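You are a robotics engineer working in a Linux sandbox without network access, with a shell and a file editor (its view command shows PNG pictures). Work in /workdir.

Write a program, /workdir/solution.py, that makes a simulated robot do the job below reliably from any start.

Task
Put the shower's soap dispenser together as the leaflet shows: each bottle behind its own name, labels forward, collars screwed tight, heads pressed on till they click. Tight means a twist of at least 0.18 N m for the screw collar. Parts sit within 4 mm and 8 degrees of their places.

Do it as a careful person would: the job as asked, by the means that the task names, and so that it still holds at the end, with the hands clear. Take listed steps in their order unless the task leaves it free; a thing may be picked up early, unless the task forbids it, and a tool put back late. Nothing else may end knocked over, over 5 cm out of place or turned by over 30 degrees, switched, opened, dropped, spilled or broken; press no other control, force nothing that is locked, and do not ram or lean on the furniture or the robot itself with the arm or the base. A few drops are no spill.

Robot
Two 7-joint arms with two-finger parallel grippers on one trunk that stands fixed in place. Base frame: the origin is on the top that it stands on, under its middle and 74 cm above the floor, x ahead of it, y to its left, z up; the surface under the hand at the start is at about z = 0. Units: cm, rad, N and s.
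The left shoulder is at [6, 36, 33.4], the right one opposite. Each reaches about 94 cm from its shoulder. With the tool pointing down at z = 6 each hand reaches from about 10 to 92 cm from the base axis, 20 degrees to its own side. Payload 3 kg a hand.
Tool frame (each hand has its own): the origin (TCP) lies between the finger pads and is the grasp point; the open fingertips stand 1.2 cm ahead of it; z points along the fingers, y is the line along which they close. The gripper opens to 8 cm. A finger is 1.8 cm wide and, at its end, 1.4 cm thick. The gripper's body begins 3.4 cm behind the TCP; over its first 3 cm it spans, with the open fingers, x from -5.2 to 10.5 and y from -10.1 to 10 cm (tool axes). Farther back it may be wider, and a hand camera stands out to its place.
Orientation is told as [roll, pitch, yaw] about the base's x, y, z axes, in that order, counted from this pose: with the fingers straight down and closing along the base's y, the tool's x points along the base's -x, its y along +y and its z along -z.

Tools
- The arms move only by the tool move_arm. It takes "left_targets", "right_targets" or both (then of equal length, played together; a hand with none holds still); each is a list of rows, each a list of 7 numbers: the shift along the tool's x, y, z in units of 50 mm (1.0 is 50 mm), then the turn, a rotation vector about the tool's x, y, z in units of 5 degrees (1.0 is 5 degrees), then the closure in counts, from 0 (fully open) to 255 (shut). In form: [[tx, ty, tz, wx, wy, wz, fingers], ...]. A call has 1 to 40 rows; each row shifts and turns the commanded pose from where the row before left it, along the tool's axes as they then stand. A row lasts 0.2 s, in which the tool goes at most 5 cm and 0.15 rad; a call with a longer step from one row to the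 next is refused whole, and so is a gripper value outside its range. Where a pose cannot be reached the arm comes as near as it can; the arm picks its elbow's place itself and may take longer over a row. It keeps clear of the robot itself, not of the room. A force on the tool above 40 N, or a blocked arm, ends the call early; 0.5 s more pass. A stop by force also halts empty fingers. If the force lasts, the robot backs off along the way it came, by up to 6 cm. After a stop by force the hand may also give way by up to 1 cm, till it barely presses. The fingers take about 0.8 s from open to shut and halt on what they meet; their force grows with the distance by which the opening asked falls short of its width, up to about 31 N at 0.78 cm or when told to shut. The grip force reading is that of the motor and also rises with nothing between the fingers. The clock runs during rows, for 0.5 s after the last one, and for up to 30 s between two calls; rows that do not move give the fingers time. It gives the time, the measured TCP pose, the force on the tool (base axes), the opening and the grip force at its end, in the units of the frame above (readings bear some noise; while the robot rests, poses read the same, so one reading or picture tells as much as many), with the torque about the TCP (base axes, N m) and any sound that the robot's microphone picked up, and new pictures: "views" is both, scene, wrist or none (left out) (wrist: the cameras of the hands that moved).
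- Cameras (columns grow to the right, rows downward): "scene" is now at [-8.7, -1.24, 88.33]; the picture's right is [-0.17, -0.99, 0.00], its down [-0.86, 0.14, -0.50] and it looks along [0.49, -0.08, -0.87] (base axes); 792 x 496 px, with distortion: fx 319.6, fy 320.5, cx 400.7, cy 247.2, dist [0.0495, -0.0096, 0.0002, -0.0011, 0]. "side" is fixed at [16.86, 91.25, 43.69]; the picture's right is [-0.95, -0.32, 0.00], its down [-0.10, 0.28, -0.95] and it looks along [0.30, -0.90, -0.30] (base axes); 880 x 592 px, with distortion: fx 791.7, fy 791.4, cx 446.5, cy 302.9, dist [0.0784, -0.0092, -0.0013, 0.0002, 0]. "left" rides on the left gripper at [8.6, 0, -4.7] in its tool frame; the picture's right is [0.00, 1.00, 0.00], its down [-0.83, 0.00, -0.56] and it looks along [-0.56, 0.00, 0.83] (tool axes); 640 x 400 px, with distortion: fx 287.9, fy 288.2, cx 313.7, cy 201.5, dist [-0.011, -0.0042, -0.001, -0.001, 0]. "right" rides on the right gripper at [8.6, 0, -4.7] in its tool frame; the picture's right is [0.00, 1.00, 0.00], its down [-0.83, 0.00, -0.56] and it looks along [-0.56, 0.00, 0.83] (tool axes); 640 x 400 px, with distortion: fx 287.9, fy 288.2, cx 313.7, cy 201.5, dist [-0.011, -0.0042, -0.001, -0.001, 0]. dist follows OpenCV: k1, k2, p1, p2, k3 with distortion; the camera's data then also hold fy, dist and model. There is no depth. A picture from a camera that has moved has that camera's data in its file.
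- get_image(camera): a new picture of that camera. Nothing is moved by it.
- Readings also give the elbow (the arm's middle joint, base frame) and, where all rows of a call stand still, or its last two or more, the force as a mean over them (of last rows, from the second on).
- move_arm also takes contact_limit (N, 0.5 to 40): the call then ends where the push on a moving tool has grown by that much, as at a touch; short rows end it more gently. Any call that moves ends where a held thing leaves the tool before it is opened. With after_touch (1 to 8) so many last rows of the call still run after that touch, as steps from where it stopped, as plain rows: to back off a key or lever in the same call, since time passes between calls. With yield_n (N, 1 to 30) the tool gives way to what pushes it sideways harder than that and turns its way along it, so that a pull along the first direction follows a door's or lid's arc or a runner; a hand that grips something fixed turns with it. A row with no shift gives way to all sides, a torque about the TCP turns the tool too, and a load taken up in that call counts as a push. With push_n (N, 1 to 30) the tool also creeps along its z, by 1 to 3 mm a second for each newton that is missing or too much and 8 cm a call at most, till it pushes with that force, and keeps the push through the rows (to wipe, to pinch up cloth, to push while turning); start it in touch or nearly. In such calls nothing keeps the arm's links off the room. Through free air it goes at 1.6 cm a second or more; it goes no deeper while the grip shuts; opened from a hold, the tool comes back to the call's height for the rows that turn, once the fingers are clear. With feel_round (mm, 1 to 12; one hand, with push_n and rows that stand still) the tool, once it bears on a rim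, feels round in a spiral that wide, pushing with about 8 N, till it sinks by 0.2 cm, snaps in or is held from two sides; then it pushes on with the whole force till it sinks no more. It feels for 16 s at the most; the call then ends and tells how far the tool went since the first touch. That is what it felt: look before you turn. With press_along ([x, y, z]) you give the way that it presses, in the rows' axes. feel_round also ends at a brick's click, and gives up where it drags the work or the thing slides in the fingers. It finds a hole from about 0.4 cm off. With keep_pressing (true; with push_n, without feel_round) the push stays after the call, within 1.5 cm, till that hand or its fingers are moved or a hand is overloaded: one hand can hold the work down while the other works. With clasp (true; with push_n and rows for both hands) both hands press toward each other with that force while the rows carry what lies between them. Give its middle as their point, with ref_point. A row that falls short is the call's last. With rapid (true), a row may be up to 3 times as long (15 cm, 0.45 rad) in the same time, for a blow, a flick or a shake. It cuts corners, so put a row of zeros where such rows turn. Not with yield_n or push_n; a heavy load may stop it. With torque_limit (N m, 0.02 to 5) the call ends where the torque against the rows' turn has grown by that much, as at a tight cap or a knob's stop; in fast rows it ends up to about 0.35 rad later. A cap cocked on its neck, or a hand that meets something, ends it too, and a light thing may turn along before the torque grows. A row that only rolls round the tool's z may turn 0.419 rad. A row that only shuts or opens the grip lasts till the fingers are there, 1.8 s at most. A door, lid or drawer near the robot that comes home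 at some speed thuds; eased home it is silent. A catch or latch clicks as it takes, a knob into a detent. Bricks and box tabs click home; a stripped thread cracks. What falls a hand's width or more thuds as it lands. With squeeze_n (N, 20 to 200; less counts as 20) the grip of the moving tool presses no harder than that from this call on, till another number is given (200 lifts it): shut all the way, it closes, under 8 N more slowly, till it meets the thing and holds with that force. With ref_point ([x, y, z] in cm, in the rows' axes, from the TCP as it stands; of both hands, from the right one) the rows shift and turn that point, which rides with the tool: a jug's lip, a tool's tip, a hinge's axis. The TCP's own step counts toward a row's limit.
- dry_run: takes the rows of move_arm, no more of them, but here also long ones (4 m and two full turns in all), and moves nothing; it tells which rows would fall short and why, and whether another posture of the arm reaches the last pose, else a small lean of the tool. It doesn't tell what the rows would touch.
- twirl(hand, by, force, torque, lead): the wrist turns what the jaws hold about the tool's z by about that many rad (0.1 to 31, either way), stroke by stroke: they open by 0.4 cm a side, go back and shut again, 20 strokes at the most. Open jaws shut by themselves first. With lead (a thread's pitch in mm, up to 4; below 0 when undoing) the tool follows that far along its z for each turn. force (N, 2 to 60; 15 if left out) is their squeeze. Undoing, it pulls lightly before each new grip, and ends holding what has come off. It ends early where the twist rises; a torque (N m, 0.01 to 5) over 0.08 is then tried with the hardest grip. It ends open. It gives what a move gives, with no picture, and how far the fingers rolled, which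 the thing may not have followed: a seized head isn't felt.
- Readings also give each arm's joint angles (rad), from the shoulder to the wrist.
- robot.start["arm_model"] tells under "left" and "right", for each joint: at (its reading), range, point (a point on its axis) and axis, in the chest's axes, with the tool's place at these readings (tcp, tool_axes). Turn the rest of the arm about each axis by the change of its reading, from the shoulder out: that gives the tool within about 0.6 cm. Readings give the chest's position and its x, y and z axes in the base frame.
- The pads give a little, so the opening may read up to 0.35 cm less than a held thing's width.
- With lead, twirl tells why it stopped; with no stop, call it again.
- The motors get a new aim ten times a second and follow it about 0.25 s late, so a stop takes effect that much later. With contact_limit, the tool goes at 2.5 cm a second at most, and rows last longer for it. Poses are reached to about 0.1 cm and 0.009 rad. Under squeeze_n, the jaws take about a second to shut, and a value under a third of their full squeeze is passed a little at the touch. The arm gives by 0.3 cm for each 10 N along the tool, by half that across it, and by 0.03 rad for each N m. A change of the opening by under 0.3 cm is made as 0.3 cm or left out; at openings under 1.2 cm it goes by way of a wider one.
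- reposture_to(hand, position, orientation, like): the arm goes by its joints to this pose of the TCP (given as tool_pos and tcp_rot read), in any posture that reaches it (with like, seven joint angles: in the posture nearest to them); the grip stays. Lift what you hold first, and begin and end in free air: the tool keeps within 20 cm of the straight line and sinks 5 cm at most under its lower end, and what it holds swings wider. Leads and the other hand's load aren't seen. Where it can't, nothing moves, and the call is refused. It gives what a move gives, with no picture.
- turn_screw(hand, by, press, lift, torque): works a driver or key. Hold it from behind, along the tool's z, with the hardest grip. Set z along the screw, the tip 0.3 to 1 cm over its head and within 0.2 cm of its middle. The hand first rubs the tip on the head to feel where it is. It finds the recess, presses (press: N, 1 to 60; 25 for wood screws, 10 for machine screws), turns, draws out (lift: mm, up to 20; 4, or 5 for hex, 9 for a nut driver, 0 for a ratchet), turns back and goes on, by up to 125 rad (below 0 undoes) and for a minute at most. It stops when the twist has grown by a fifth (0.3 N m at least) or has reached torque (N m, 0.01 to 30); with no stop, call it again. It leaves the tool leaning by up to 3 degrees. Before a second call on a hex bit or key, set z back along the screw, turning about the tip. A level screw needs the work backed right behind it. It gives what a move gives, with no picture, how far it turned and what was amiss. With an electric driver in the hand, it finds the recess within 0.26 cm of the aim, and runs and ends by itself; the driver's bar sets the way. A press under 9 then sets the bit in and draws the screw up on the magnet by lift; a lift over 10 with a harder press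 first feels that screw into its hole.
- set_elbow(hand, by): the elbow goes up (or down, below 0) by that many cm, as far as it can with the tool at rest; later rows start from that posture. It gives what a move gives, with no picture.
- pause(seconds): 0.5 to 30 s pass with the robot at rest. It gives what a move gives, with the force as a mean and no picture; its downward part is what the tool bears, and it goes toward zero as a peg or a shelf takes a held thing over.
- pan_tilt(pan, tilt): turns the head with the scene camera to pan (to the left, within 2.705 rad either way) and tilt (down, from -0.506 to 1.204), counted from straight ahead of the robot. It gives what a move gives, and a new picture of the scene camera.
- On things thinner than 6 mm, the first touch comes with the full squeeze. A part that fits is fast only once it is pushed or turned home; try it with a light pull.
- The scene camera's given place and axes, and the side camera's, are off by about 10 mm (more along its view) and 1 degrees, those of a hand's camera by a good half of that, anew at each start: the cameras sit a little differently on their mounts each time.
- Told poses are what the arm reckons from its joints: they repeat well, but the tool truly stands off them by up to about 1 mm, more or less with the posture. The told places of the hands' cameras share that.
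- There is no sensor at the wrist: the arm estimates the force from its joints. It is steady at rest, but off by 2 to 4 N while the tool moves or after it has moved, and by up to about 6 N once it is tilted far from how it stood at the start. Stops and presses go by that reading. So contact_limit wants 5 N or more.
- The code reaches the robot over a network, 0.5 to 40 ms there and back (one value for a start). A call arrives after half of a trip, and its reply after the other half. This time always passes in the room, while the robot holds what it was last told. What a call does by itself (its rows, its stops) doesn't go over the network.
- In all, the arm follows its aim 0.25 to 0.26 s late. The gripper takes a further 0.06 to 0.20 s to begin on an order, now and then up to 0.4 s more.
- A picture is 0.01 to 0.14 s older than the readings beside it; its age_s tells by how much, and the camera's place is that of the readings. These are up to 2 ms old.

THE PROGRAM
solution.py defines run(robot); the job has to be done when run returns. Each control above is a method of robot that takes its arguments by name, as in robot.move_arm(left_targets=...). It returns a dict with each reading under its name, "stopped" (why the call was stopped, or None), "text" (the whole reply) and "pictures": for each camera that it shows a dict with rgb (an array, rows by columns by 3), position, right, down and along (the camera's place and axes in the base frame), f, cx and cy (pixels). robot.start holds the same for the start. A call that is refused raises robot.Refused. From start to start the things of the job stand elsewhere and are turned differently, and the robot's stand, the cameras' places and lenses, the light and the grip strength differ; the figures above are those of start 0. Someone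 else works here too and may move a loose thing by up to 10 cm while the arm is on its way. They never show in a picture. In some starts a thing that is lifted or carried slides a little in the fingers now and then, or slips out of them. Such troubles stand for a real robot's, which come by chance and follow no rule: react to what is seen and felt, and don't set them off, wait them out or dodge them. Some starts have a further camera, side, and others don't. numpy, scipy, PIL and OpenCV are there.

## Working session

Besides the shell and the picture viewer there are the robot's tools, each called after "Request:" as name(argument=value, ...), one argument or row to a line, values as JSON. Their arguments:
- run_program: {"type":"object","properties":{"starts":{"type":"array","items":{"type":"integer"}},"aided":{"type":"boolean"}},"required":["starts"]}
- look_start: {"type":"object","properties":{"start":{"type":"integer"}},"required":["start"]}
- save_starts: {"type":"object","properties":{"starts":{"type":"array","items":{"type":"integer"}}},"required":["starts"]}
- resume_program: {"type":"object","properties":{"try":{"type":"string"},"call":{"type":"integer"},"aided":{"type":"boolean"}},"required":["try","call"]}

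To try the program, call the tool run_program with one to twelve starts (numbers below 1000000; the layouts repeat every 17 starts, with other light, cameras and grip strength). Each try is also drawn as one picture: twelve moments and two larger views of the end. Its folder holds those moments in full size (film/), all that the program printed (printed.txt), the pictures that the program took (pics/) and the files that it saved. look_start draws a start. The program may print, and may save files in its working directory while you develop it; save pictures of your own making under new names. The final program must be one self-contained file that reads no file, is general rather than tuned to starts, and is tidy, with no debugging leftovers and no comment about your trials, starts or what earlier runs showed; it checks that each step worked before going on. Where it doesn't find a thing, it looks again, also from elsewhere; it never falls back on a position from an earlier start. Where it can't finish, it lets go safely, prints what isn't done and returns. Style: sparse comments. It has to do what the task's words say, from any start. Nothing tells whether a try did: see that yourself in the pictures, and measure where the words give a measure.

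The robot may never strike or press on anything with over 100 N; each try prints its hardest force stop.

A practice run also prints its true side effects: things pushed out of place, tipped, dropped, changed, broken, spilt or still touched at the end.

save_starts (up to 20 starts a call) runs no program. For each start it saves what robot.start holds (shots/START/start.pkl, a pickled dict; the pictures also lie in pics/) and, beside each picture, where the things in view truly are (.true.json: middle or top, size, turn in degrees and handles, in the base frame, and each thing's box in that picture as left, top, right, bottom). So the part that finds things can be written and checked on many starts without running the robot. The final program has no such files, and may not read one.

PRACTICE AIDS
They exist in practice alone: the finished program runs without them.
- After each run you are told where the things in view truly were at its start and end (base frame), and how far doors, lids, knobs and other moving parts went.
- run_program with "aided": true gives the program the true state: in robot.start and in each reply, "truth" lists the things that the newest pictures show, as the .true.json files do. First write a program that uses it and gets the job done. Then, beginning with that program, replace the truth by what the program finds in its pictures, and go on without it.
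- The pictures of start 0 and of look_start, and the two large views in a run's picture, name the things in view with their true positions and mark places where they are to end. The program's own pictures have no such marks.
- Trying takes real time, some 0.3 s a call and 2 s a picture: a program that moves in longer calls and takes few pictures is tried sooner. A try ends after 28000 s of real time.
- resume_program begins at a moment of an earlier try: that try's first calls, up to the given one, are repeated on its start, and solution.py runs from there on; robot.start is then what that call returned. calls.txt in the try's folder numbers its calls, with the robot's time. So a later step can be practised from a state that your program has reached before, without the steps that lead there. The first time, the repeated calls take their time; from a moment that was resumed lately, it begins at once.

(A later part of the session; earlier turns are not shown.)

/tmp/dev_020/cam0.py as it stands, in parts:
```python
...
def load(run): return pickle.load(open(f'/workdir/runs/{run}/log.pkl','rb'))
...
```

Request:
run_program(
  starts=[113,114,115,116,117,118],
)

```text
start 113: the program ran to its end; ended at 1046 s after 506 calls; force stops 0; side effects: none; picture: runs/055_start113/film.png
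truly, at the start (base frame, cm): dispenser caddy middle [58.9, -14.2, 1.8], turned 179.0 degrees; drip tray middle [24.0, -9.6, 1.1], turned -127.0 degrees; green dispenser bottle middle [44.9, 18.8, 6.1], turned -10.0 degrees; dip pump middle [47.5, -31.3, 8.8], turned -93.0 degrees; orange dispenser bottle middle [33.2, 7.7, 6.1], turned -35.0 degrees; dip pump middle [47.2, -37.3, 8.8], turned -93.0 degrees; blue dispenser bottle middle [51.2, -1.4, 6.1], turned -60.0 degrees; dip pump middle [47.0, -43.3, 8.8], turned -93.0 degrees; screw collar middle [33.4, -25.5, 1.0], turned 102.0 degrees; pump head middle [20.3, -23.3, 1.1], turned -117.0 degrees; screw collar middle [37.9, -35.3, 1.0], turned 167.0 degrees; pump head middle [12.9, -23.1, 1.1], turned -115.0 degrees; screw collar middle [39.0, -44.6, 1.0], turned 91.0 degrees; pump head middle [23.2, -39.6, 1.1], turned -150.0 degrees; leaflet middle [62.1, 25.7, 13.3], turned -86.0 degrees; pump stand middle [47.2, -37.3, 6.1], turned -93.0 degrees
truly, at the end (base frame, cm): dispenser caddy middle [58.9, -14.2, 1.8], turned 179.0 degrees; drip tray middle [59.1, -10.9, 3.9], turned 179.0 degrees; green dispenser bottle middle [66.7, -17.2, 7.1], turned 179.0 degrees; dip pump middle [51.1, -16.8, 9.8], turned -77.0 degrees; orange dispenser bottle middle [58.9, -17.0, 7.1], turned 179.0 degrees; dip pump middle [59.0, -17.0, 9.8], turned -75.0 degrees; blue dispenser bottle middle [51.1, -16.8, 7.1], turned 179.0 degrees; dip pump middle [66.7, -17.2, 9.8], turned -61.0 degrees; screw collar middle [66.7, -17.2, 12.7], turned 61.0 degrees; pump head middle [59.0, -15.6, 17.5], turned 178.0 degrees; screw collar middle [58.9, -17.0, 12.7], turned -171.0 degrees; pump head middle [51.2, -15.3, 17.4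], turned 178.0 degrees; screw collar middle [51.1, -16.8, 12.7], turned -155.0 degrees; pump head middle [66.7, -15.7, 17.6], turned 178.0 degrees
the head has been put down, to be taken anew

start 114: the program ran to its end; ended at 222 s after 106 calls; force stops 0; side effects: none; picture: runs/055_start114/film.png
truly, at the start (base frame, cm): dispenser caddy middle [33.4, 7.7, 1.8], turned 178.0 degrees; drip tray middle [14.8, -17.4, 1.1], turned -69.0 degrees; green dispenser bottle middle [45.5, 39.9, 6.1], turned -152.0 degrees; dip pump middle [51.8, -6.1, 8.8], turned -80.0 degrees; orange dispenser bottle middle [20.5, 33.0, 6.1], turned 77.0 degrees; dip pump middle [52.9, -12.0, 8.8], turned -80.0 degrees; blue dispenser bottle middle [32.9, 35.0, 6.1], turned 178.0 degrees; dip pump middle [54.0, -17.9, 8.8], turned -80.0 degrees; screw collar middle [37.8, -7.6, 1.0], turned -172.0 degrees; pump head middle [28.8, -5.8, 1.1], turned -90.0 degrees; screw collar middle [36.2, -14.4, 1.0], turned 62.0 degrees; pump head middle [27.0, -12.6, 1.1], turned -63.0 degrees; screw collar middle [43.1, -23.4, 1.0], turned 128.0 degrees; pump head middle [31.3, -26.3, 1.1], turned -114.0 degrees; pump stand middle [52.9, -12.0, 6.1], turned -80.0 degrees; leaflet middle [67.7, 26.4, 13.3], turned -86.0 degrees
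truly, at the end (base frame, cm): dispenser caddy middle [33.4, 7.7, 1.8], turned 178.0 degrees; drip tray middle [5.0, 76.5, -70.9], turned 96.0 degrees; green dispenser bottle middle [45.5, 39.9, 6.1], turned -152.0 degrees; dip pump middle [51.8, -6.1, 8.8], turned -80.0 degrees; orange dispenser bottle middle [20.5, 33.0, 6.1], turned 77.0 degrees; dip pump middle [52.9, -12.0, 8.8], turned -80.0 degrees; blue dispenser bottle middle [32.9, 35.0, 6.1], turned 178.0 degrees; dip pump middle [54.0, -17.9, 8.8], turned -80.0 degrees; screw collar middle [37.8, -7.6, 1.0], turned -172.0 degrees; pump head middle [28.8, -5.8, 1.1], turned -90.0 degrees; screw collar middle [36.2, -14.4, 1.0], turned 62.0 degrees; pump head middle [27.0, -12.6, 1.1], turned -63.0 degrees; screw collar middle [43.1, -23.4, 1.0], turned 128.0 degrees; pump head middle [31.3, -26.3, 1.1], turned -114.0 degrees
the tray has slipped out of the left hand
the left hand cannot bring the tray to its place
the left hand cannot bring the tray to its place
the left hand cannot bring the tray to its place
the left hand cannot bring the tray to its place
Not done: putting the tray in its place, and what comes after it; the tray cannot be put down
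the left hand cannot bring the tray to its place
the left hand cannot bring the tray to its place
the left hand cannot bring the tray to its place
the left hand cannot bring the tray to its place
the tray cannot be put down

start 115: the program ran to its end; ended at 1013 s after 486 calls; force stops 0; side effects: none; picture: runs/055_start115/film.png
truly, at the start (base frame, cm): dispenser caddy middle [32.4, -1.8, 1.8], turned 124.0 degrees; drip tray middle [50.7, -5.2, 1.1], turned -88.0 degrees; green dispenser bottle middle [30.1, 30.3, 6.1], turned -71.0 degrees; dip pump middle [51.1, -24.8, 8.8], turned -85.0 degrees; orange dispenser bottle middle [30.7, 18.1, 6.1], turned -126.0 degrees; dip pump middle [51.6, -30.7, 8.8], turned -85.0 degrees; blue dispenser bottle middle [40.2, 17.1, 6.1], turned -43.0 degrees; dip pump middle [52.2, -36.7, 8.8], turned -85.0 degrees; screw collar middle [35.4, -22.1, 1.0], turned 118.0 degrees; pump head middle [26.8, -25.2, 1.1], turned -106.0 degrees; screw collar middle [42.7, -26.0, 1.0], turned 80.0 degrees; pump head middle [20.5, -29.7, 1.1], turned -91.0 degrees; screw collar middle [36.8, -31.8, 1.0], turned -73.0 degrees; pump head middle [23.3, -35.6, 1.1], turned -67.0 degrees; pump stand middle [51.6, -30.7, 6.1], turned -85.0 degrees; leaflet middle [65.8, 21.6, 13.3], turned -86.0 degrees
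truly, at the end (base frame, cm): dispenser caddy middle [32.4, -1.8, 1.8], turned 124.0 degrees; drip tray middle [35.2, 0.1, 3.9], turned -56.0 degrees; green dispenser bottle middle [34.4, -9.9, 7.1], turned 125.0 degrees; dip pump middle [25.8, 3.0, 9.8], turned -42.0 degrees; orange dispenser bottle middle [30.1, -3.3, 7.1], turned 124.0 degrees; dip pump middle [30.1, -3.2, 9.8], turned -40.0 degrees; blue dispenser bottle middle [25.7, 3.1, 7.1], turned 125.0 degrees; dip pump middle [34.4, -9.9, 9.8], turned -40.0 degrees; screw collar middle [34.4, -9.9, 12.7], turned 118.0 degrees; pump head middle [35.6, -9.1, 17.5], turned 124.0 degrees; screw collar middle [30.1, -3.3, 12.7], turned 77.0 degrees; pump head middle [27.0, 3.8, 17.5], turned 124.0 degrees; screw collar middle [25.7, 3.1, 12.7], turned -74.0 degrees; pump head middle [31.4, -2.4, 17.5], turned 125.0 degrees
the collar is not where it was

start 116: the program ran to its end; ended at 1640 s after 772 calls; force stops 0; side effects: none; picture: runs/055_start116/film.png
truly, at the start (base frame, cm): dispenser caddy middle [41.4, 2.1, 1.8], turned -80.0 degrees; drip tray middle [23.5, -3.1, 1.1], turned 87.0 degrees; green dispenser bottle middle [53.2, 29.1, 6.1], turned -2.0 degrees; dip pump middle [46.1, -24.9, 8.8], turned -92.0 degrees; orange dispenser bottle middle [21.2, 15.0, 6.1], turned -134.0 degrees; dip pump middle [45.9, -30.9, 8.8], turned -92.0 degrees; blue dispenser bottle middle [42.9, 26.4, 6.1], turned 78.0 degrees; dip pump middle [45.7, -36.9, 8.8], turned -92.0 degrees; screw collar middle [32.7, -15.0, 1.0], turned 62.0 degrees; pump head middle [14.9, -6.7, 1.1], turned -71.0 degrees; screw collar middle [31.6, -25.5, 1.0], turned 78.0 degrees; pump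 head middle [12.4, -14.9, 1.1], turned -70.0 degrees; screw collar middle [34.8, -35.2, 1.0], turned 78.0 degrees; pump head middle [14.6, -23.1, 1.1], turned -126.0 degrees; leaflet middle [69.6, 26.4, 13.3], turned -88.0 degrees; pump stand middle [45.9, -30.9, 6.1], turned -92.0 degrees
truly, at the end (base frame, cm): dispenser caddy middle [41.4, 2.1, 1.8], turned -80.0 degrees; drip tray middle [38.1, 1.5, 3.9], turned 100.0 degrees; green dispenser bottle middle [42.8, 10.3, 7.1], turned -80.0 degrees; dip pump middle [45.5, -5.1, 9.8], turned -65.0 degrees; orange dispenser bottle middle [44.2, 2.5, 7.1], turned -80.0 degrees; dip pump middle [44.2, 2.5, 9.8], turned -46.0 degrees; blue dispenser bottle middle [45.5, -5.1, 7.1], turned -80.0 degrees; dip pump middle [42.8, 10.3, 9.8], turned -36.0 degrees; screw collar middle [42.8, 10.3, 12.7], turned 84.0 degrees; pump head middle [41.4, 10.0, 17.4], turned -80.0 degrees; screw collar middle [44.2, 2.5, 12.7], turned 82.0 degrees; pump head middle [42.7, 2.3, 17.5], turned -80.0 degrees; screw collar middle [45.5, -5.1, 12.7], turned -145.0 degrees; pump head middle [44.1, -5.3, 17.6], turned -79.0 degrees
the green bottle has slipped out of the left hand
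the green bottle has been put down, to be taken anew
the orange bottle has slipped out of the right hand
the orange bottle has been put down, to be taken anew
the right hand did not get where it was to go
the orange bottle has been put down, to be taken anew
the orange bottle has been put down, to be taken anew
the orange bottle has slipped out of the right hand
the orange bottle has been put down, to be taken anew
the head has been put down, to be taken anew

start 117: the program ran to its end; ended at 1210 s after 570 calls; force stops 0; side effects: none; picture: runs/055_start117/film.png
truly, at the start (base frame, cm): dispenser caddy middle [30.6, 11.7, 1.8], turned 110.0 degrees; drip tray middle [14.7, 10.9, 1.1], turned -84.0 degrees; green dispenser bottle middle [23.0, 45.1, 6.1], turned 46.0 degrees; dip pump middle [43.3, -8.7, 8.8], turned -106.0 degrees; orange dispenser bottle middle [26.5, 31.5, 6.1], turned -105.0 degrees; dip pump middle [41.6, -14.5, 8.8], turned -106.0 degrees; blue dispenser bottle middle [37.5, 33.5, 6.1], turned 116.0 degrees; dip pump middle [40.0, -20.2, 8.8], turned -106.0 degrees; screw collar middle [29.5, -12.4, 1.0], turned 95.0 degrees; pump head middle [24.3, -5.1, 1.1], turned -87.0 degrees; screw collar middle [30.4, -19.2, 1.0], turned 67.0 degrees; pump head middle [4.6, -11.3, 1.1], turned -86.0 degrees; screw collar middle [27.3, -24.8, 1.0], turned 90.0 degrees; pump head middle [8.5, -22.1, 1.1], turned -119.0 degrees; leaflet middle [58.8, 26.5, 13.3], turned -94.0 degrees; pump stand middle [41.6, -14.5, 6.1], turned -106.0 degrees
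truly, at the end (base frame, cm): dispenser caddy middle [30.6, 11.7, 1.8], turned 110.0 degrees; drip tray middle [33.8, 12.8, 3.9], turned 110.0 degrees; green dispenser bottle middle [30.6, 3.4, 7.1], turned 110.0 degrees; dip pump middle [25.3, 18.0, 9.8], turned -82.0 degrees; orange dispenser bottle middle [28.0, 10.7, 7.1], turned 111.0 degrees; dip pump middle [28.0, 10.7, 9.8], turned -69.0 degrees; blue dispenser bottle middle [25.2, 18.0, 7.1], turned 112.0 degrees; dip pump middle [30.7, 3.5, 9.8], turned -99.0 degrees; screw collar middle [28.0, 10.7, 12.7], turned 94.0 degrees; pump head middle [32.0, 4.0, 17.5], turned 111.0 degrees; screw collar middle [25.2, 18.0, 12.7], turned -172.0 degrees; pump head middle [29.4, 11.3, 17.5], turned 111.0 degrees; screw collar middle [30.6, 3.4, 12.7], turned 57.0 degrees; pump head middle [26.6, 18.5, 17.5], turned 110.0 degrees
the orange bottle has been put down, to be taken anew
the head has been put down, to be taken anew

start 118: the program ran to its end; ended at 1047 s after 486 calls; force stops 0; side effects: none; picture: runs/055_start118/film.png
truly, at the start (base frame, cm): dispenser caddy middle [38.4, 0.9, 1.8], turned 83.0 degrees; drip tray middle [24.6, -3.9, 1.1], turned -104.0 degrees; green dispenser bottle middle [41.8, 31.7, 6.1], turned -110.0 degrees; dip pump middle [53.4, -20.7, 8.8], turned -88.0 degrees; orange dispenser bottle middle [24.6, 12.4, 6.1], turned -133.0 degrees; dip pump middle [53.6, -26.7, 8.8], turned -88.0 degrees; blue dispenser bottle middle [37.2, 21.3, 6.1], turned -162.0 degrees; dip pump middle [53.8, -32.7, 8.8], turned -88.0 degrees; screw collar middle [40.4, -17.4, 1.0], turned 96.0 degrees; pump head middle [27.5, -18.1, 1.1], turned -105.0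 degrees; screw collar middle [34.1, -19.0, 1.0], turned 100.0 degrees; pump head middle [29.6, -26.4, 1.1], turned -136.0 degrees; screw collar middle [42.7, -23.2, 1.0], turned 67.0 degrees; pump head middle [13.1, -24.7, 1.1], turned -65.0 degrees; leaflet middle [66.7, 30.3, 13.3], turned -92.0 degrees; pump stand middle [53.6, -26.7, 6.1], turned -88.0 degrees
truly, at the end (base frame, cm): dispenser caddy middle [38.4, 0.9, 1.8], turned 83.0 degrees; drip tray middle [41.8, 0.5, 3.9], turned -97.0 degrees; green dispenser bottle middle [34.7, -6.5, 7.1], turned 83.0 degrees; dip pump middle [36.5, 9.0, 9.8], turned -50.0 degrees; orange dispenser bottle middle [35.7, 1.2, 7.1], turned 83.0 degrees; dip pump middle [35.6, 1.2, 9.8], turned -52.0 degrees; blue dispenser bottle middle [36.6, 9.0, 7.1], turned 84.0 degrees; dip pump middle [34.7, -6.5, 9.8], turned -56.0 degrees; screw collar middle [35.7, 1.2, 12.7], turned 128.0 degrees; pump head middle [36.2, -6.7, 17.5], turned 81.0 degrees; screw collar middle [36.6, 9.0, 12.7], turned 89.0 degrees; pump head middle [37.1, 1.0, 17.4], turned 81.0 degrees; screw collar middle [34.7, -6.5, 12.7], turned 71.0 degrees; pump head middle [38.0, 8.8, 17.4], turned 82.0 degrees
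```

View /workdir/runs/055_start114/film.png

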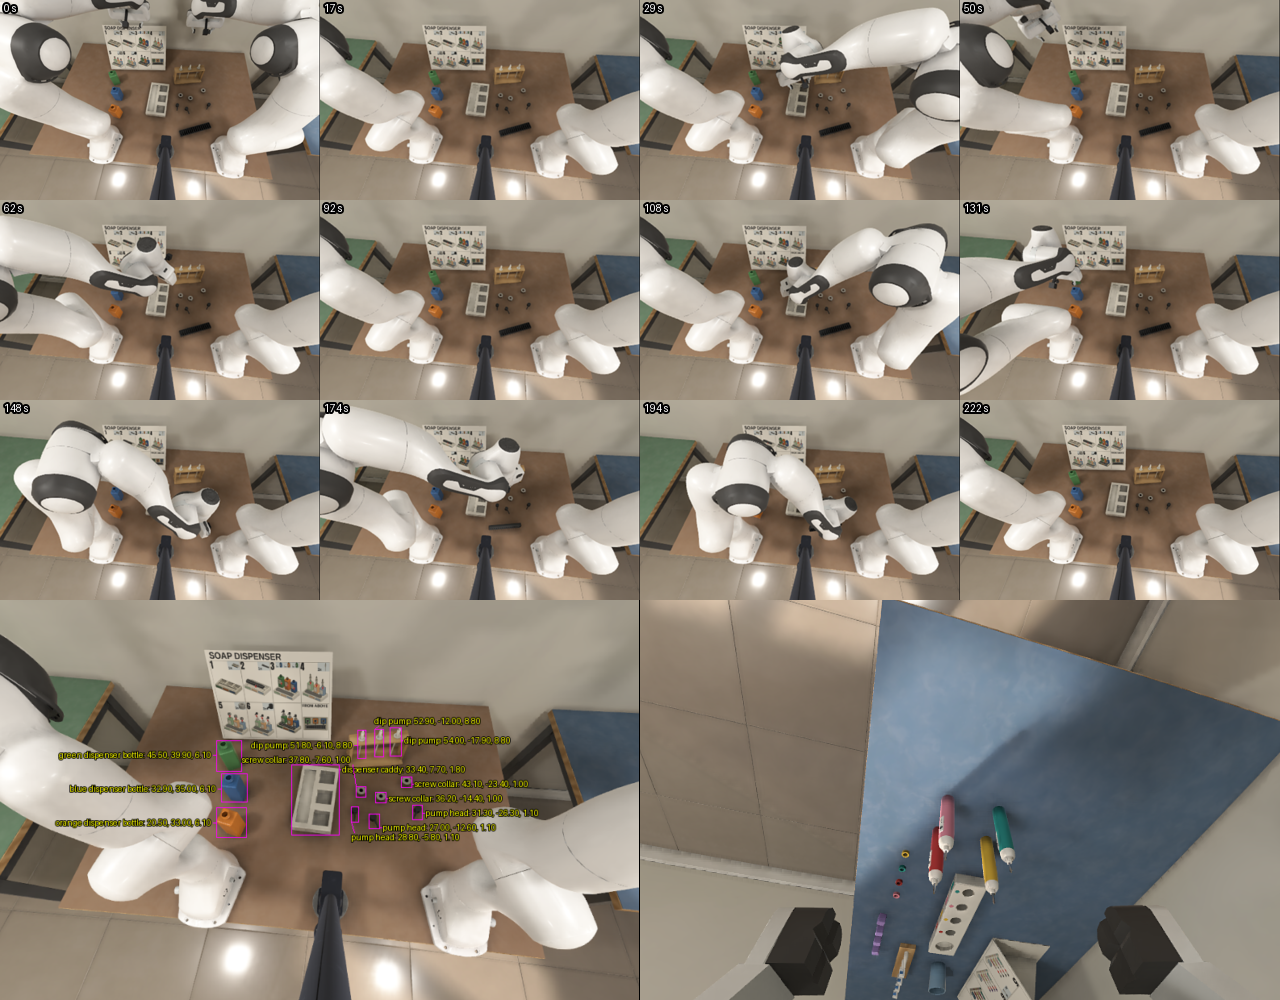

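```bash
cd /workdir && sed -n '40,110p' runs/055_start114/calls.txt | tr '\n' ';' | cut -c1-2500; echo; ls runs/055_start114/pics | tr '\n' ' '
```

```text
40 101.1 s move_arm;41 107.6 s reposture_to;42 108.5 s move_arm;43 113.3 s move_arm;44 115.9 s reposture_to;45 118.9 s reposture_to;46 121.6 s reposture_to;47 122.5 s move_arm;48 125.8 s reposture_to;49 126.7 s move_arm;50 131.2 s reposture_to;51 132.1 s move_arm;52 136.2 s reposture_to;53 137.2 s move_arm;54 139.3 s move_arm;55 143.6 s reposture_to;56 145.3 s move_arm;57 145.3 s dry_run;58 146.3 s move_arm;59 147.6 s move_arm;60 148.9 s move_arm;61 149.7 s move_arm;62 150.6 s move_arm;63 151.4 s move_arm;64 153.1 s move_arm;65 154.8 s move_arm;66 155.9 s move_arm;67 157.6 s move_arm;68 159.4 s reposture_to;69 160.5 s move_arm;70 162.3 s reposture_to;71 163.4 s move_arm;72 164.3 s move_arm;73 168.6 s reposture_to;74 169.5 s move_arm;75 173.6 s reposture_to;76 174.5 s move_arm;77 176.1 s reposture_to;78 177.0 s move_arm;79 183.3 s reposture_to;80 183.3 s dry_run;81 184.2 s move_arm;82 185.6 s move_arm;83 187.0 s move_arm;84 187.7 s move_arm;85 188.6 s move_arm;86 189.4 s move_arm;87 191.1 s move_arm;88 192.4 s move_arm;89 193.6 s move_arm;90 194.3 s move_arm;91 195.2 s move_arm;92 196.9 s move_arm;93 198.7 s move_arm;94 200.5 s move_arm;95 202.3 s move_arm;96 204.0 s move_arm;97 205.8 s move_arm;98 207.6 s move_arm;99 209.3 s move_arm;100 212.3 s move_arm;101 213.2 s move_arm;102 214.1 s move_arm;103 215.0 s move_arm;104 216.2 s move_arm;105 219.1 s reposture_to;106 222.1 s reposture_to;

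000_left.json 000_left.png 000_right.json 000_right.png 000_scene.json 000_scene.png 000_side.json 000_side.png 007_left.json 007_left.png 009_left.json 009_left.png 016_right.json 016_right.png 019_right.json 019_right.png 022_right.json 022_right.png 025_right.json 025_right.png 027_right.json 027_right.png 034_left.json 034_left.png 037_left.json 037_left.png 039_left.json 039_left.png 043_left.json 043_left.png 045_left.json 045_left.png 054_right.json 054_right.png 057_right.json 057_right.png 064_left.json 064_left.png 066_left.json 066_left.png 069_left.json 069_left.png 071_left.json 071_left.png 077_left.json 077_left.png 082_left.json 082_left.png 093_left.json 093_left.png 096_left.json 096_left.png 099_left.json 099_left.png 101_left.json 101_left.png 105_left.json 105_left.png 109_left.json 109_left.png 116_left.json 116_left.png 117_left.json 117_left.png 118_left.json 118_left.png 119_left.json 119_left.png 120_left.json 120_left.png 121_left.json 121_left.png 123_left.json 123_left.png 124_left.json 124_left.png 125_left.json 125_left.png 129_left.json 129_left.png 
```

```bash
cd /workdir && python - <<'EOF'
import cv2,numpy as np
ims=[]
for n in (93,96,99,101,105,109,116,121,123,124,125,129):
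    im=cv2.resize(cv2.imread(f'runs/055_start114/pics/{n:03d}_left.png'),(426,266));cv2.putText(im,str(n),(5,20),0,.7,(0,255,255),2);ims.append(im)
cv2.imwrite('v/a.png',np.vstack([np.hstack(ims[i:i+3]) for i in range(0,12,3)]))
EOF
python - <<'EOF'
import json
for n in (105,109,116,121,129):
    print(n,{k:v for k,v in json.load(open(f'/workdir/runs/055_start114/pics/{n:03d}_left.json')).items() if k in('position','along','right','down')})
EOF
```

```text
105 {'position': [16.81, -4.07, 21.83], 'right': [0.9653, 0.2615, -0.0004], 'down': [0.247, -0.9114, 0.329], 'along': [0.0857, -0.3177, -0.9443]}
109 {'position': [13.96, -4.09, 11.79], 'right': [0.9651, 0.2615, -0.0005], 'down': [0.2472, -0.9115, 0.329], 'along': [0.0856, -0.3176, -0.9443]}
116 {'position': [13.97, -4.17, 13.81], 'right': [0.9652, 0.2616, 0.0001], 'down': [0.247, -0.9115, 0.3288], 'along': [0.0861, -0.3173, -0.9445]}
121 {'position': [13.97, -4.17, 13.81], 'right': [0.9652, 0.2616, 0.0001], 'down': [0.247, -0.9115, 0.3288], 'along': [0.0861, -0.3173, -0.9444]}
129 {'position': [13.96, -4.14, 16.0], 'right': [0.9658, 0.2592, 0.0012], 'down': [0.2439, -0.9105, 0.3339], 'along': [0.0877, -0.3222, -0.9427]}
```

View /workdir/v/a.png

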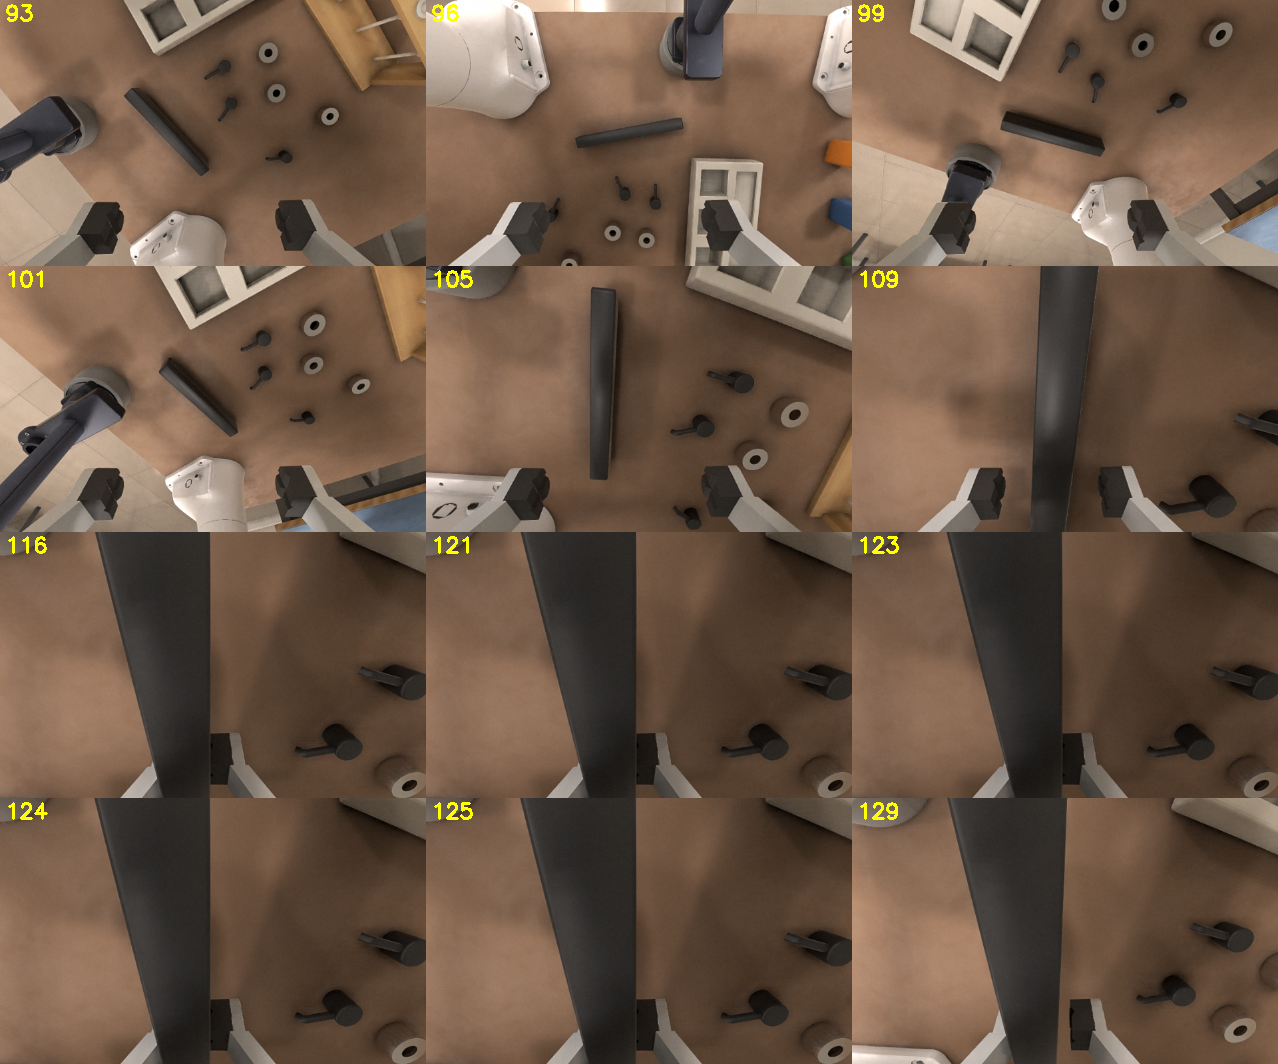

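```bash
cd /workdir && echo "runs: $(ls -d runs/0[2-5]*_start* | wc -l)"; grep -lE "tray has slipped" runs/*/log.txt runs/*/printed.txt 2>/dev/null | tr '\n' ' '; echo; grep -hE "FOUND tray|DROP tray" runs/*/log.txt | cut -c1-90 | head -30; for k in tray bottle pump collar head; do echo $k $(for d in runs/0[3-5]*_start*; do grep -qs "drops=\|loop=\|resume=" $d/solution.py || cat $d/log.txt $d/printed.txt 2>/dev/null | grep -m1 -E "$k has slipped"; done | wc -l); done; echo of $(for d in runs/0[3-5]*_start*; do grep -qs "drops=\|loop=\|resume=" $d/solution.py || echo; done | wc -l)
```

```text
runs: 113
runs/027_start34/log.txt runs/045_start70/log.txt runs/055_start114/printed.txt 
[ 142.7 c59]   FOUND tray centre [ 22.3 -10.    0. ] tilt 0
[ 151.0 c66]   FOUND tray centre [ 24.6 -10.2   0. ] tilt 0
[ 167.3 c72]   FOUND tray centre [ 24.6 -10.5   0. ] tilt 0
[ 190.3 c78]   FOUND tray centre [20.  -8.7  0. ] tilt 0
[ 168.2 c71]   FOUND tray centre [ 19.1 -18.9   0. ] tilt 0
[ 184.0 c82]   FOUND tray centre [ 19.1 -18.8   0. ] tilt 0
[ 219.2 c103]   FOUND tray centre [ 14.3 -15.5  -0.1] tilt 0
tray 2
bottle 9
pump 1
collar 3
head 4
of 45
```

```bash
cd /workdir/dev && grep -n "def on_side" -A3 a_model.py; grep -n "def unit" -A3 a_model.py; sed -n '/^class Block/,/^def disc/p' a_model.py | head -75; sed -n '/^def outline/,/^def calibrate/p' c_vision.py
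```

```text
70:def on_side(T):
71-    return abs(T[2, 2]) < 0.45
72-
73-
87:def unit(v):
88-    return v / np.maximum(np.linalg.norm(v, axis=-1, keepdims=True), 1e-9)
89-
90-
class Block:
    """A box with rounded upright edges and bevelled faces, or with no height a mark on a face.

    It shows only within that range, and if lying is given, only when the thing does or does not lie on its side."""

    def __init__(self, sx, sy, z0, z1, tint=None, x=0.0, y=0.0, radius=0.0, bevel=0.0, base=None, within=99.0, lying=None):
        self.half = np.array([sx, sy, z1 - z0]) / 2
        self.pose = (np.eye(4) if base is None else base) @ frame(x, y, (z0 + z1) / 2)
        self.radius, self.tint, self.solid, self.within, self.lying = radius, tint, z1 > z0, within, lying
        angles = np.radians(np.arange(5.625, 360, 11.25))
        rim = np.c_[np.cos(angles), np.sin(angles)]
        rings = []
        for inset, z in ((bevel, self.half[2]), (0.0, self.half[2] - bevel)):
            r = max(radius - inset, 0.0)
            ring = np.sign(rim) * (self.half[:2] - inset - r) + r * rim
            rings += [np.c_[ring, np.full(len(ring), side * z)] for side in (1, -1)]
        self.corners = carry(self.pose, np.unique(np.vstack(rings).round(4), axis=0))
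        self.tips = carry(self.pose, self.half * (UP[None] if radius > 0.5 else list(product((1, -1), (1, -1), [1]))))

    def distance(self, T, points):
        d = np.abs(carry(inv(T @ self.pose), points)) - self.half
        x, y = d[..., 0] + self.radius, d[..., 1] + self.radius
        flat = np.hypot(np.maximum(x, 0), np.maximum(y, 0)) + np.minimum(np.maximum(x, y), 0) - self.radius
        z = d[..., 2]
        return np.hypot(np.maximum(flat, 0), np.maximum(z, 0)) + np.minimum(np.maximum(flat, z), 0)

    def hides(self, T, points, eye, margin):
        back, rays = inv(T @ self.pose), unit(eye - points)
        start, way = carry(back, points), rays @ back[:3, :3].T + 1e-9
        a, b = (-self.half - margin - start) / way, (self.half + margin - start) / way
        enter, leave = np.maximum(np.minimum(a, b).max(1), 0.45 + margin), np.maximum(a, b).min(1)
        hit = (enter < leave) & (enter < np.linalg.norm(eye - points, axis=1))
        if self.radius > 0.4 and hit.any():
            along = np.linspace(enter[hit], leave[hit], 7)[..., None]
            hit[hit] = self.distance(T, points[hit] + along * rays[hit]).min(0) < margin
        return hit

    def skin(self, step=1.5):
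        axes = [np.linspace(-h, h, int(np.ceil(2 * h / step)) + 1) for h in self.half]
        grid = np.stack(np.meshgrid(*axes), -1).reshape(-1, 3)
        return carry(self.pose, grid[(np.abs(grid) > self.half - 1e-6).any(1)])


def disc(diameter, z0, z1, tint=None, **more):
def outline(thing, pose, camera, spacing):
    """Points along the thing's edges, in its own frame, and the way out of it in the picture."""
    eye, parts = carry(inv(pose), camera[:3, 3]), [(np.zeros((0, 3)), np.zeros((0, 2)), np.zeros((0, 5)))]
    for block in thing.shape:
        corners = block.corners
        if block.lying:  # all but a band of it mirrors the table
            corners = corners[unit(corners[:, :2]) @ unit(unit(eye[:2]) + unit(pose[2, :2]) + 1e-6) > 0.7]
        seen = carry(inv(camera) @ pose, corners)
        way = eye - block.pose[:3, 3]
        facing = block.solid or (unit(way) @ block.pose[:3, 2] > 0.15 and np.linalg.norm(way) < block.within)
        if block.tint is None or seen[:, 2].min() < 1 or not facing or block.lying == (not on_side(pose)):
            continue
        flat = seen[:, :2] / seen[:, 2:]
        ring = cv2.convexHull(flat.astype(np.float32), returnPoints=False)[:, 0]
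        sides = flat[np.roll(ring, -1)] - flat[ring]
        marks = np.r_[0, np.linalg.norm(sides, axis=1).cumsum()]
        place = np.interp(np.arange(0, 0.999 * marks[-1], max(spacing, marks[-1] / 1500)), marks, np.arange(len(marks)))
        side, part = place.astype(int), place[:, None] % 1
        a, b = ring[side], np.roll(ring, -1)[side]
        near, far = (1 - part) / seen[a, 2:], part / seen[b, 2:]
        points = (near * corners[a] + far * corners[b]) / (near + far)
        normals = unit(sides[side, ::-1] * [1, -1])
        if block.lying:
            points[:, :2] = block.radius * unit(points[:, :2])
        others = [(other, np.eye(4)) for other in thing.shape if other.solid and other is not block]
        keep = ~hidden(points, eye, others, 0.03)
        if block.solid:
            alike = [solid for solid in others if solid[0].tint == block.tint]
            keep &= ~hidden(points, 2 * points - eye, alike, -0.05)
            for other, T in alike:
                keep &= other.distance(T, points) > 0.02
        parts.append((points[keep], normals[keep], np.tile(block.tint, (keep.sum(), 1))))
    return Edges(*map(np.vstack, zip(*parts)))


def edges_in(view, thing, pose, solids):
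    edges = outline(thing, pose, view.camera, 0.011)
    shown = view.shows(carry(pose, edges.points), solids)
    return Edges(*(column[shown] for column in edges))


def by_tint(edges):
    return [(tint, (edges.tints == tint).all(1)) for tint in set(map(tuple, edges.tints.tolist()))]


def measure(view, edges, pixels):
    """How far out from each pixel the edge truly lies, and how clear it is."""
    steps = np.arange(-4.5, 4.6, 0.5)
    probes = pixels[:, None] + steps[:, None] * edges.normals[:, None]
    levels = np.zeros(probes.shape[:2])
    for tint, some in by_tint(edges):
        levels[some] = sample(view.image(tint), probes[some])
    colours = sample(view.rgb, probes)
    clear = np.clip((levels[:, :-4] - levels[:, 4:]) / 0.09 - 0.15, 0, 1)
    steep = np.linalg.norm(colours[:, :-4] - colours[:, 4:], axis=2)
    peaks = (steep[:, 1:-1] >= steep[:, :-2]) & (steep[:, 1:-1] > steep[:, 2:])
    merit = peaks * (clear * np.sqrt(steep) * np.exp(-steps[2:-2] ** 2 / 10))[:, 1:-1]
    each, best = np.arange(len(pixels)), merit.argmax(1) + 1
    before, at, after = (steep[each, best + k] for k in (-1, 0, 1))
    shift = np.clip(0.25 * (after - before) / np.maximum(2 * at - before - after, 1e-6), -0.25, 0.25)
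    return steps[best + 2] + shift, clear[each, best] * (merit.max(1) > 0)


class Match:
    """A thing's edges in one view, and how they move with each way in which its pose is free."""

    def __init__(self, view, thing, pose, solids, pivots, freedoms):
        self.view, self.edges = view, edges_in(view, thing, pose, solids)
        points = carry(pose, self.edges.points)
        self.pixels = view.project(points)
        pivots = np.broadcast_to(pivots, (len(freedoms), 4, 4))
        nudged = [view.project(carry(T @ twist(way / 100) @ inv(T), points)) for T, way in zip(pivots, freedoms)]
        self.moves = 100 * (np.stack(nudged, -1) - self.pixels[..., None])
        self.across = np.einsum("nd,ndk->nk", self.edges.normals, self.moves)

    def scores(self, trials, blur, every):
        total = np.zeros(len(trials))
        for tint, some in by_tint(self.edges):
            some = np.flatnonzero(some)[::every]
            pixels = self.pixels[some] + np.einsum("ndk,tk->tnd", self.moves[some], trials, optimize=True)
            total -= np.einsum("tnd,nd->t", sample(slopes(self.view.image(tint), blur), pixels), self.edges.normals[some])
        return total * every


def fit(thing, views, solids, guess, doubt, pivot=None):
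    """The pose near the guess at which the thing's edges meet those in the views.

    doubt tells how far off the guess may be, along (cm) and about (degrees) the pivot's axes."""
    pivot = thing.pivot(guess) if pivot is None else pivot
    freedoms = np.diag(np.r_[doubt[:3], np.radians(doubt[3:])])[np.flatnonzero(doubt)]
    amount, reach, rounds = np.zeros(len(freedoms)), np.inf, 0
    while True:
        pose = pivot @ twist(amount @ freedoms) @ inv(pivot) @ guess
        matches = [Match(view, thing, pose, solids, pivot @ twist(amount @ freedoms), freedoms) for view in views]
        matches = [match for match in matches if len(match.pixels) > 5]
        if not matches:
            return Found(guess, 0.0, 0)
        across = np.vstack([match.across for match in matches])
        _, spread, axes = np.linalg.svd(across / np.sqrt(len(across)), full_matrices=False)
        spans = np.minimum(1.2 * spread, reach)
        if spans.max() > 1.6:
            step = next(s for s in 1.1 ** np.arange(80) if np.prod(2 * np.round(spans / s) + 1) < 2500)
            grid = [np.arange(-n, n + 1) * step for n in np.round(spans / step)]
            trials = np.array(list(product(*grid))) / np.maximum(spread, 1e-6) @ axes
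            every = len(across) // 130 + 1
            scores = sum(match.scores(trials, np.clip(0.55 * step, 0.8, 9), every) for match in matches) / len(across)
            amount = amount + trials[(scores - 0.04 * ((amount + trials) ** 2).sum(1)).argmax()]
            reach = min(1.3 * step, 0.6 * spans.max())
            continue
        offsets, clear = map(np.concatenate, zip(*(measure(m.view, m.edges, m.pixels) for m in matches)))
        if rounds == 4:
            return Found(pose, (clear * np.exp(-(offsets / 1.6) ** 4)).mean(), len(offsets))
        change = np.zeros(len(amount))
        for scale in (1.5, 0.8, 0.6):
            weights = clear / (1 + ((offsets - across @ change) / scale) ** 2) * 2 / max(len(offsets), 15)
            normal = across.T @ (weights[:, None] * across) + np.eye(len(amount))
            change = np.linalg.solve(normal, across.T @ (weights * offsets) - amount)
        amount, reach, rounds = amount + change, 0.0, rounds + 1


def scan(thing, views, region, lie):
    """Poses on the table, lying so, at which the views show something like the thing's upper edges."""
    radius = np.linalg.norm(carry(lie, thing.skin)[:, :2], axis=1).max()
    cell = float(np.clip(radius / 22, 0.22, 1.0))
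    edges = outline(thing, lie, frame(z=70.0, roll=180), max(radius / 400, 0.005))
    points, normals = carry(lie, edges.points), np.c_[edges.normals * [1, -1], np.zeros(len(edges.normals))]
    pad = int(radius / cell) + 3
    xs, ys = (np.arange(low - pad * cell, high + pad * cell, cell) for low, high in (region[:2], region[2:]))
    ground, shape = np.stack(np.meshgrid(xs, ys, 0.0), -1)[:, :, 0], (len(ys) - 2 * pad, len(xs) - 2 * pad)
    keys, layers = [(tuple(tint), round(z / cell) * cell) for tint, z in zip(edges.tints.tolist(), points[:, 2])], {}
    for tint, z in set(keys):
        total, count = 0.0, 0.0
        for view in views:
            pixels, grain = view.project(ground + z * UP), cell * view.lens["f"] / view.camera[2, 3]
            flat = sample(cv2.GaussianBlur(view.image(tint), (0, 0), 0.4 * grain), pixels)
            shown = view.inside(pixels) * sample(view.free, pixels)
            total, count = total + np.moveaxis(slopes(flat, 1.0), 2, 0) * shown, count + shown
        layers[tint, z] = np.ascontiguousarray(total / np.maximum(count, 1), np.float32)
    turns = TURNS.get(thing.kind, 360) if abs(lie[2, 2]) > 0.999 else 360
    best, best_yaw = np.zeros(shape, np.float32), np.zeros(shape)
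    for yaw in np.arange(0, turns, np.degrees(2.2 * cell / radius)):
        total, cells = np.zeros(shape, np.float32), np.round(carry(frame(yaw=yaw), points) / cell).astype(int) + pad
        for key, (i, j, _), (nx, ny, _) in zip(keys, cells, np.float32(carry(frame(yaw=yaw), normals))):
            layer = layers[key][:, j:j + shape[0], i:i + shape[1]]
            total -= nx * layer[0] + ny * layer[1]
        best_yaw[total > best], best = yaw, np.maximum(best, total)
    peaks = np.argwhere((best == maximum_filter(best, int(2.0 / cell) | 1)) & (best > 0.12 * len(keys)))
    return [(best[j, i] / len(keys), frame(xs[i + pad], ys[j + pad], 0.0, best_yaw[j, i]) @ lie) for j, i in peaks]


def find_wall(views):
    """How far ahead the pale wall stands, at the least: just behind the table's far edge."""
    poses, found = np.array([frame(x, yaw=yaw) for x in np.arange(62, 110, 0.5) for yaw in range(-3, 4)]), []
    for view in views:
        lines = [view.project(carry_all(poses, [(x, y, 0.0) for y in range(-56, 57, 2)]))
                 for x in (-5, -2.5, -0.7, 0.7, 2.5, 5)]
        levels = np.array([sample(view.image(PALE), line) for line in lines])
        steps = np.maximum(levels[3:].min(0) - levels[:3].max(0), 0) * view.inside(lines[3])
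        scores = np.tanh(steps / 0.25).mean(1)
        found.append((scores.max(), poses[scores.argmax(), 0, 3]))
    return np.median([x for score, x in found if score > 0.5 * max(found)[0]]) + 1.0


def calibrate(rig, thing, views):
```

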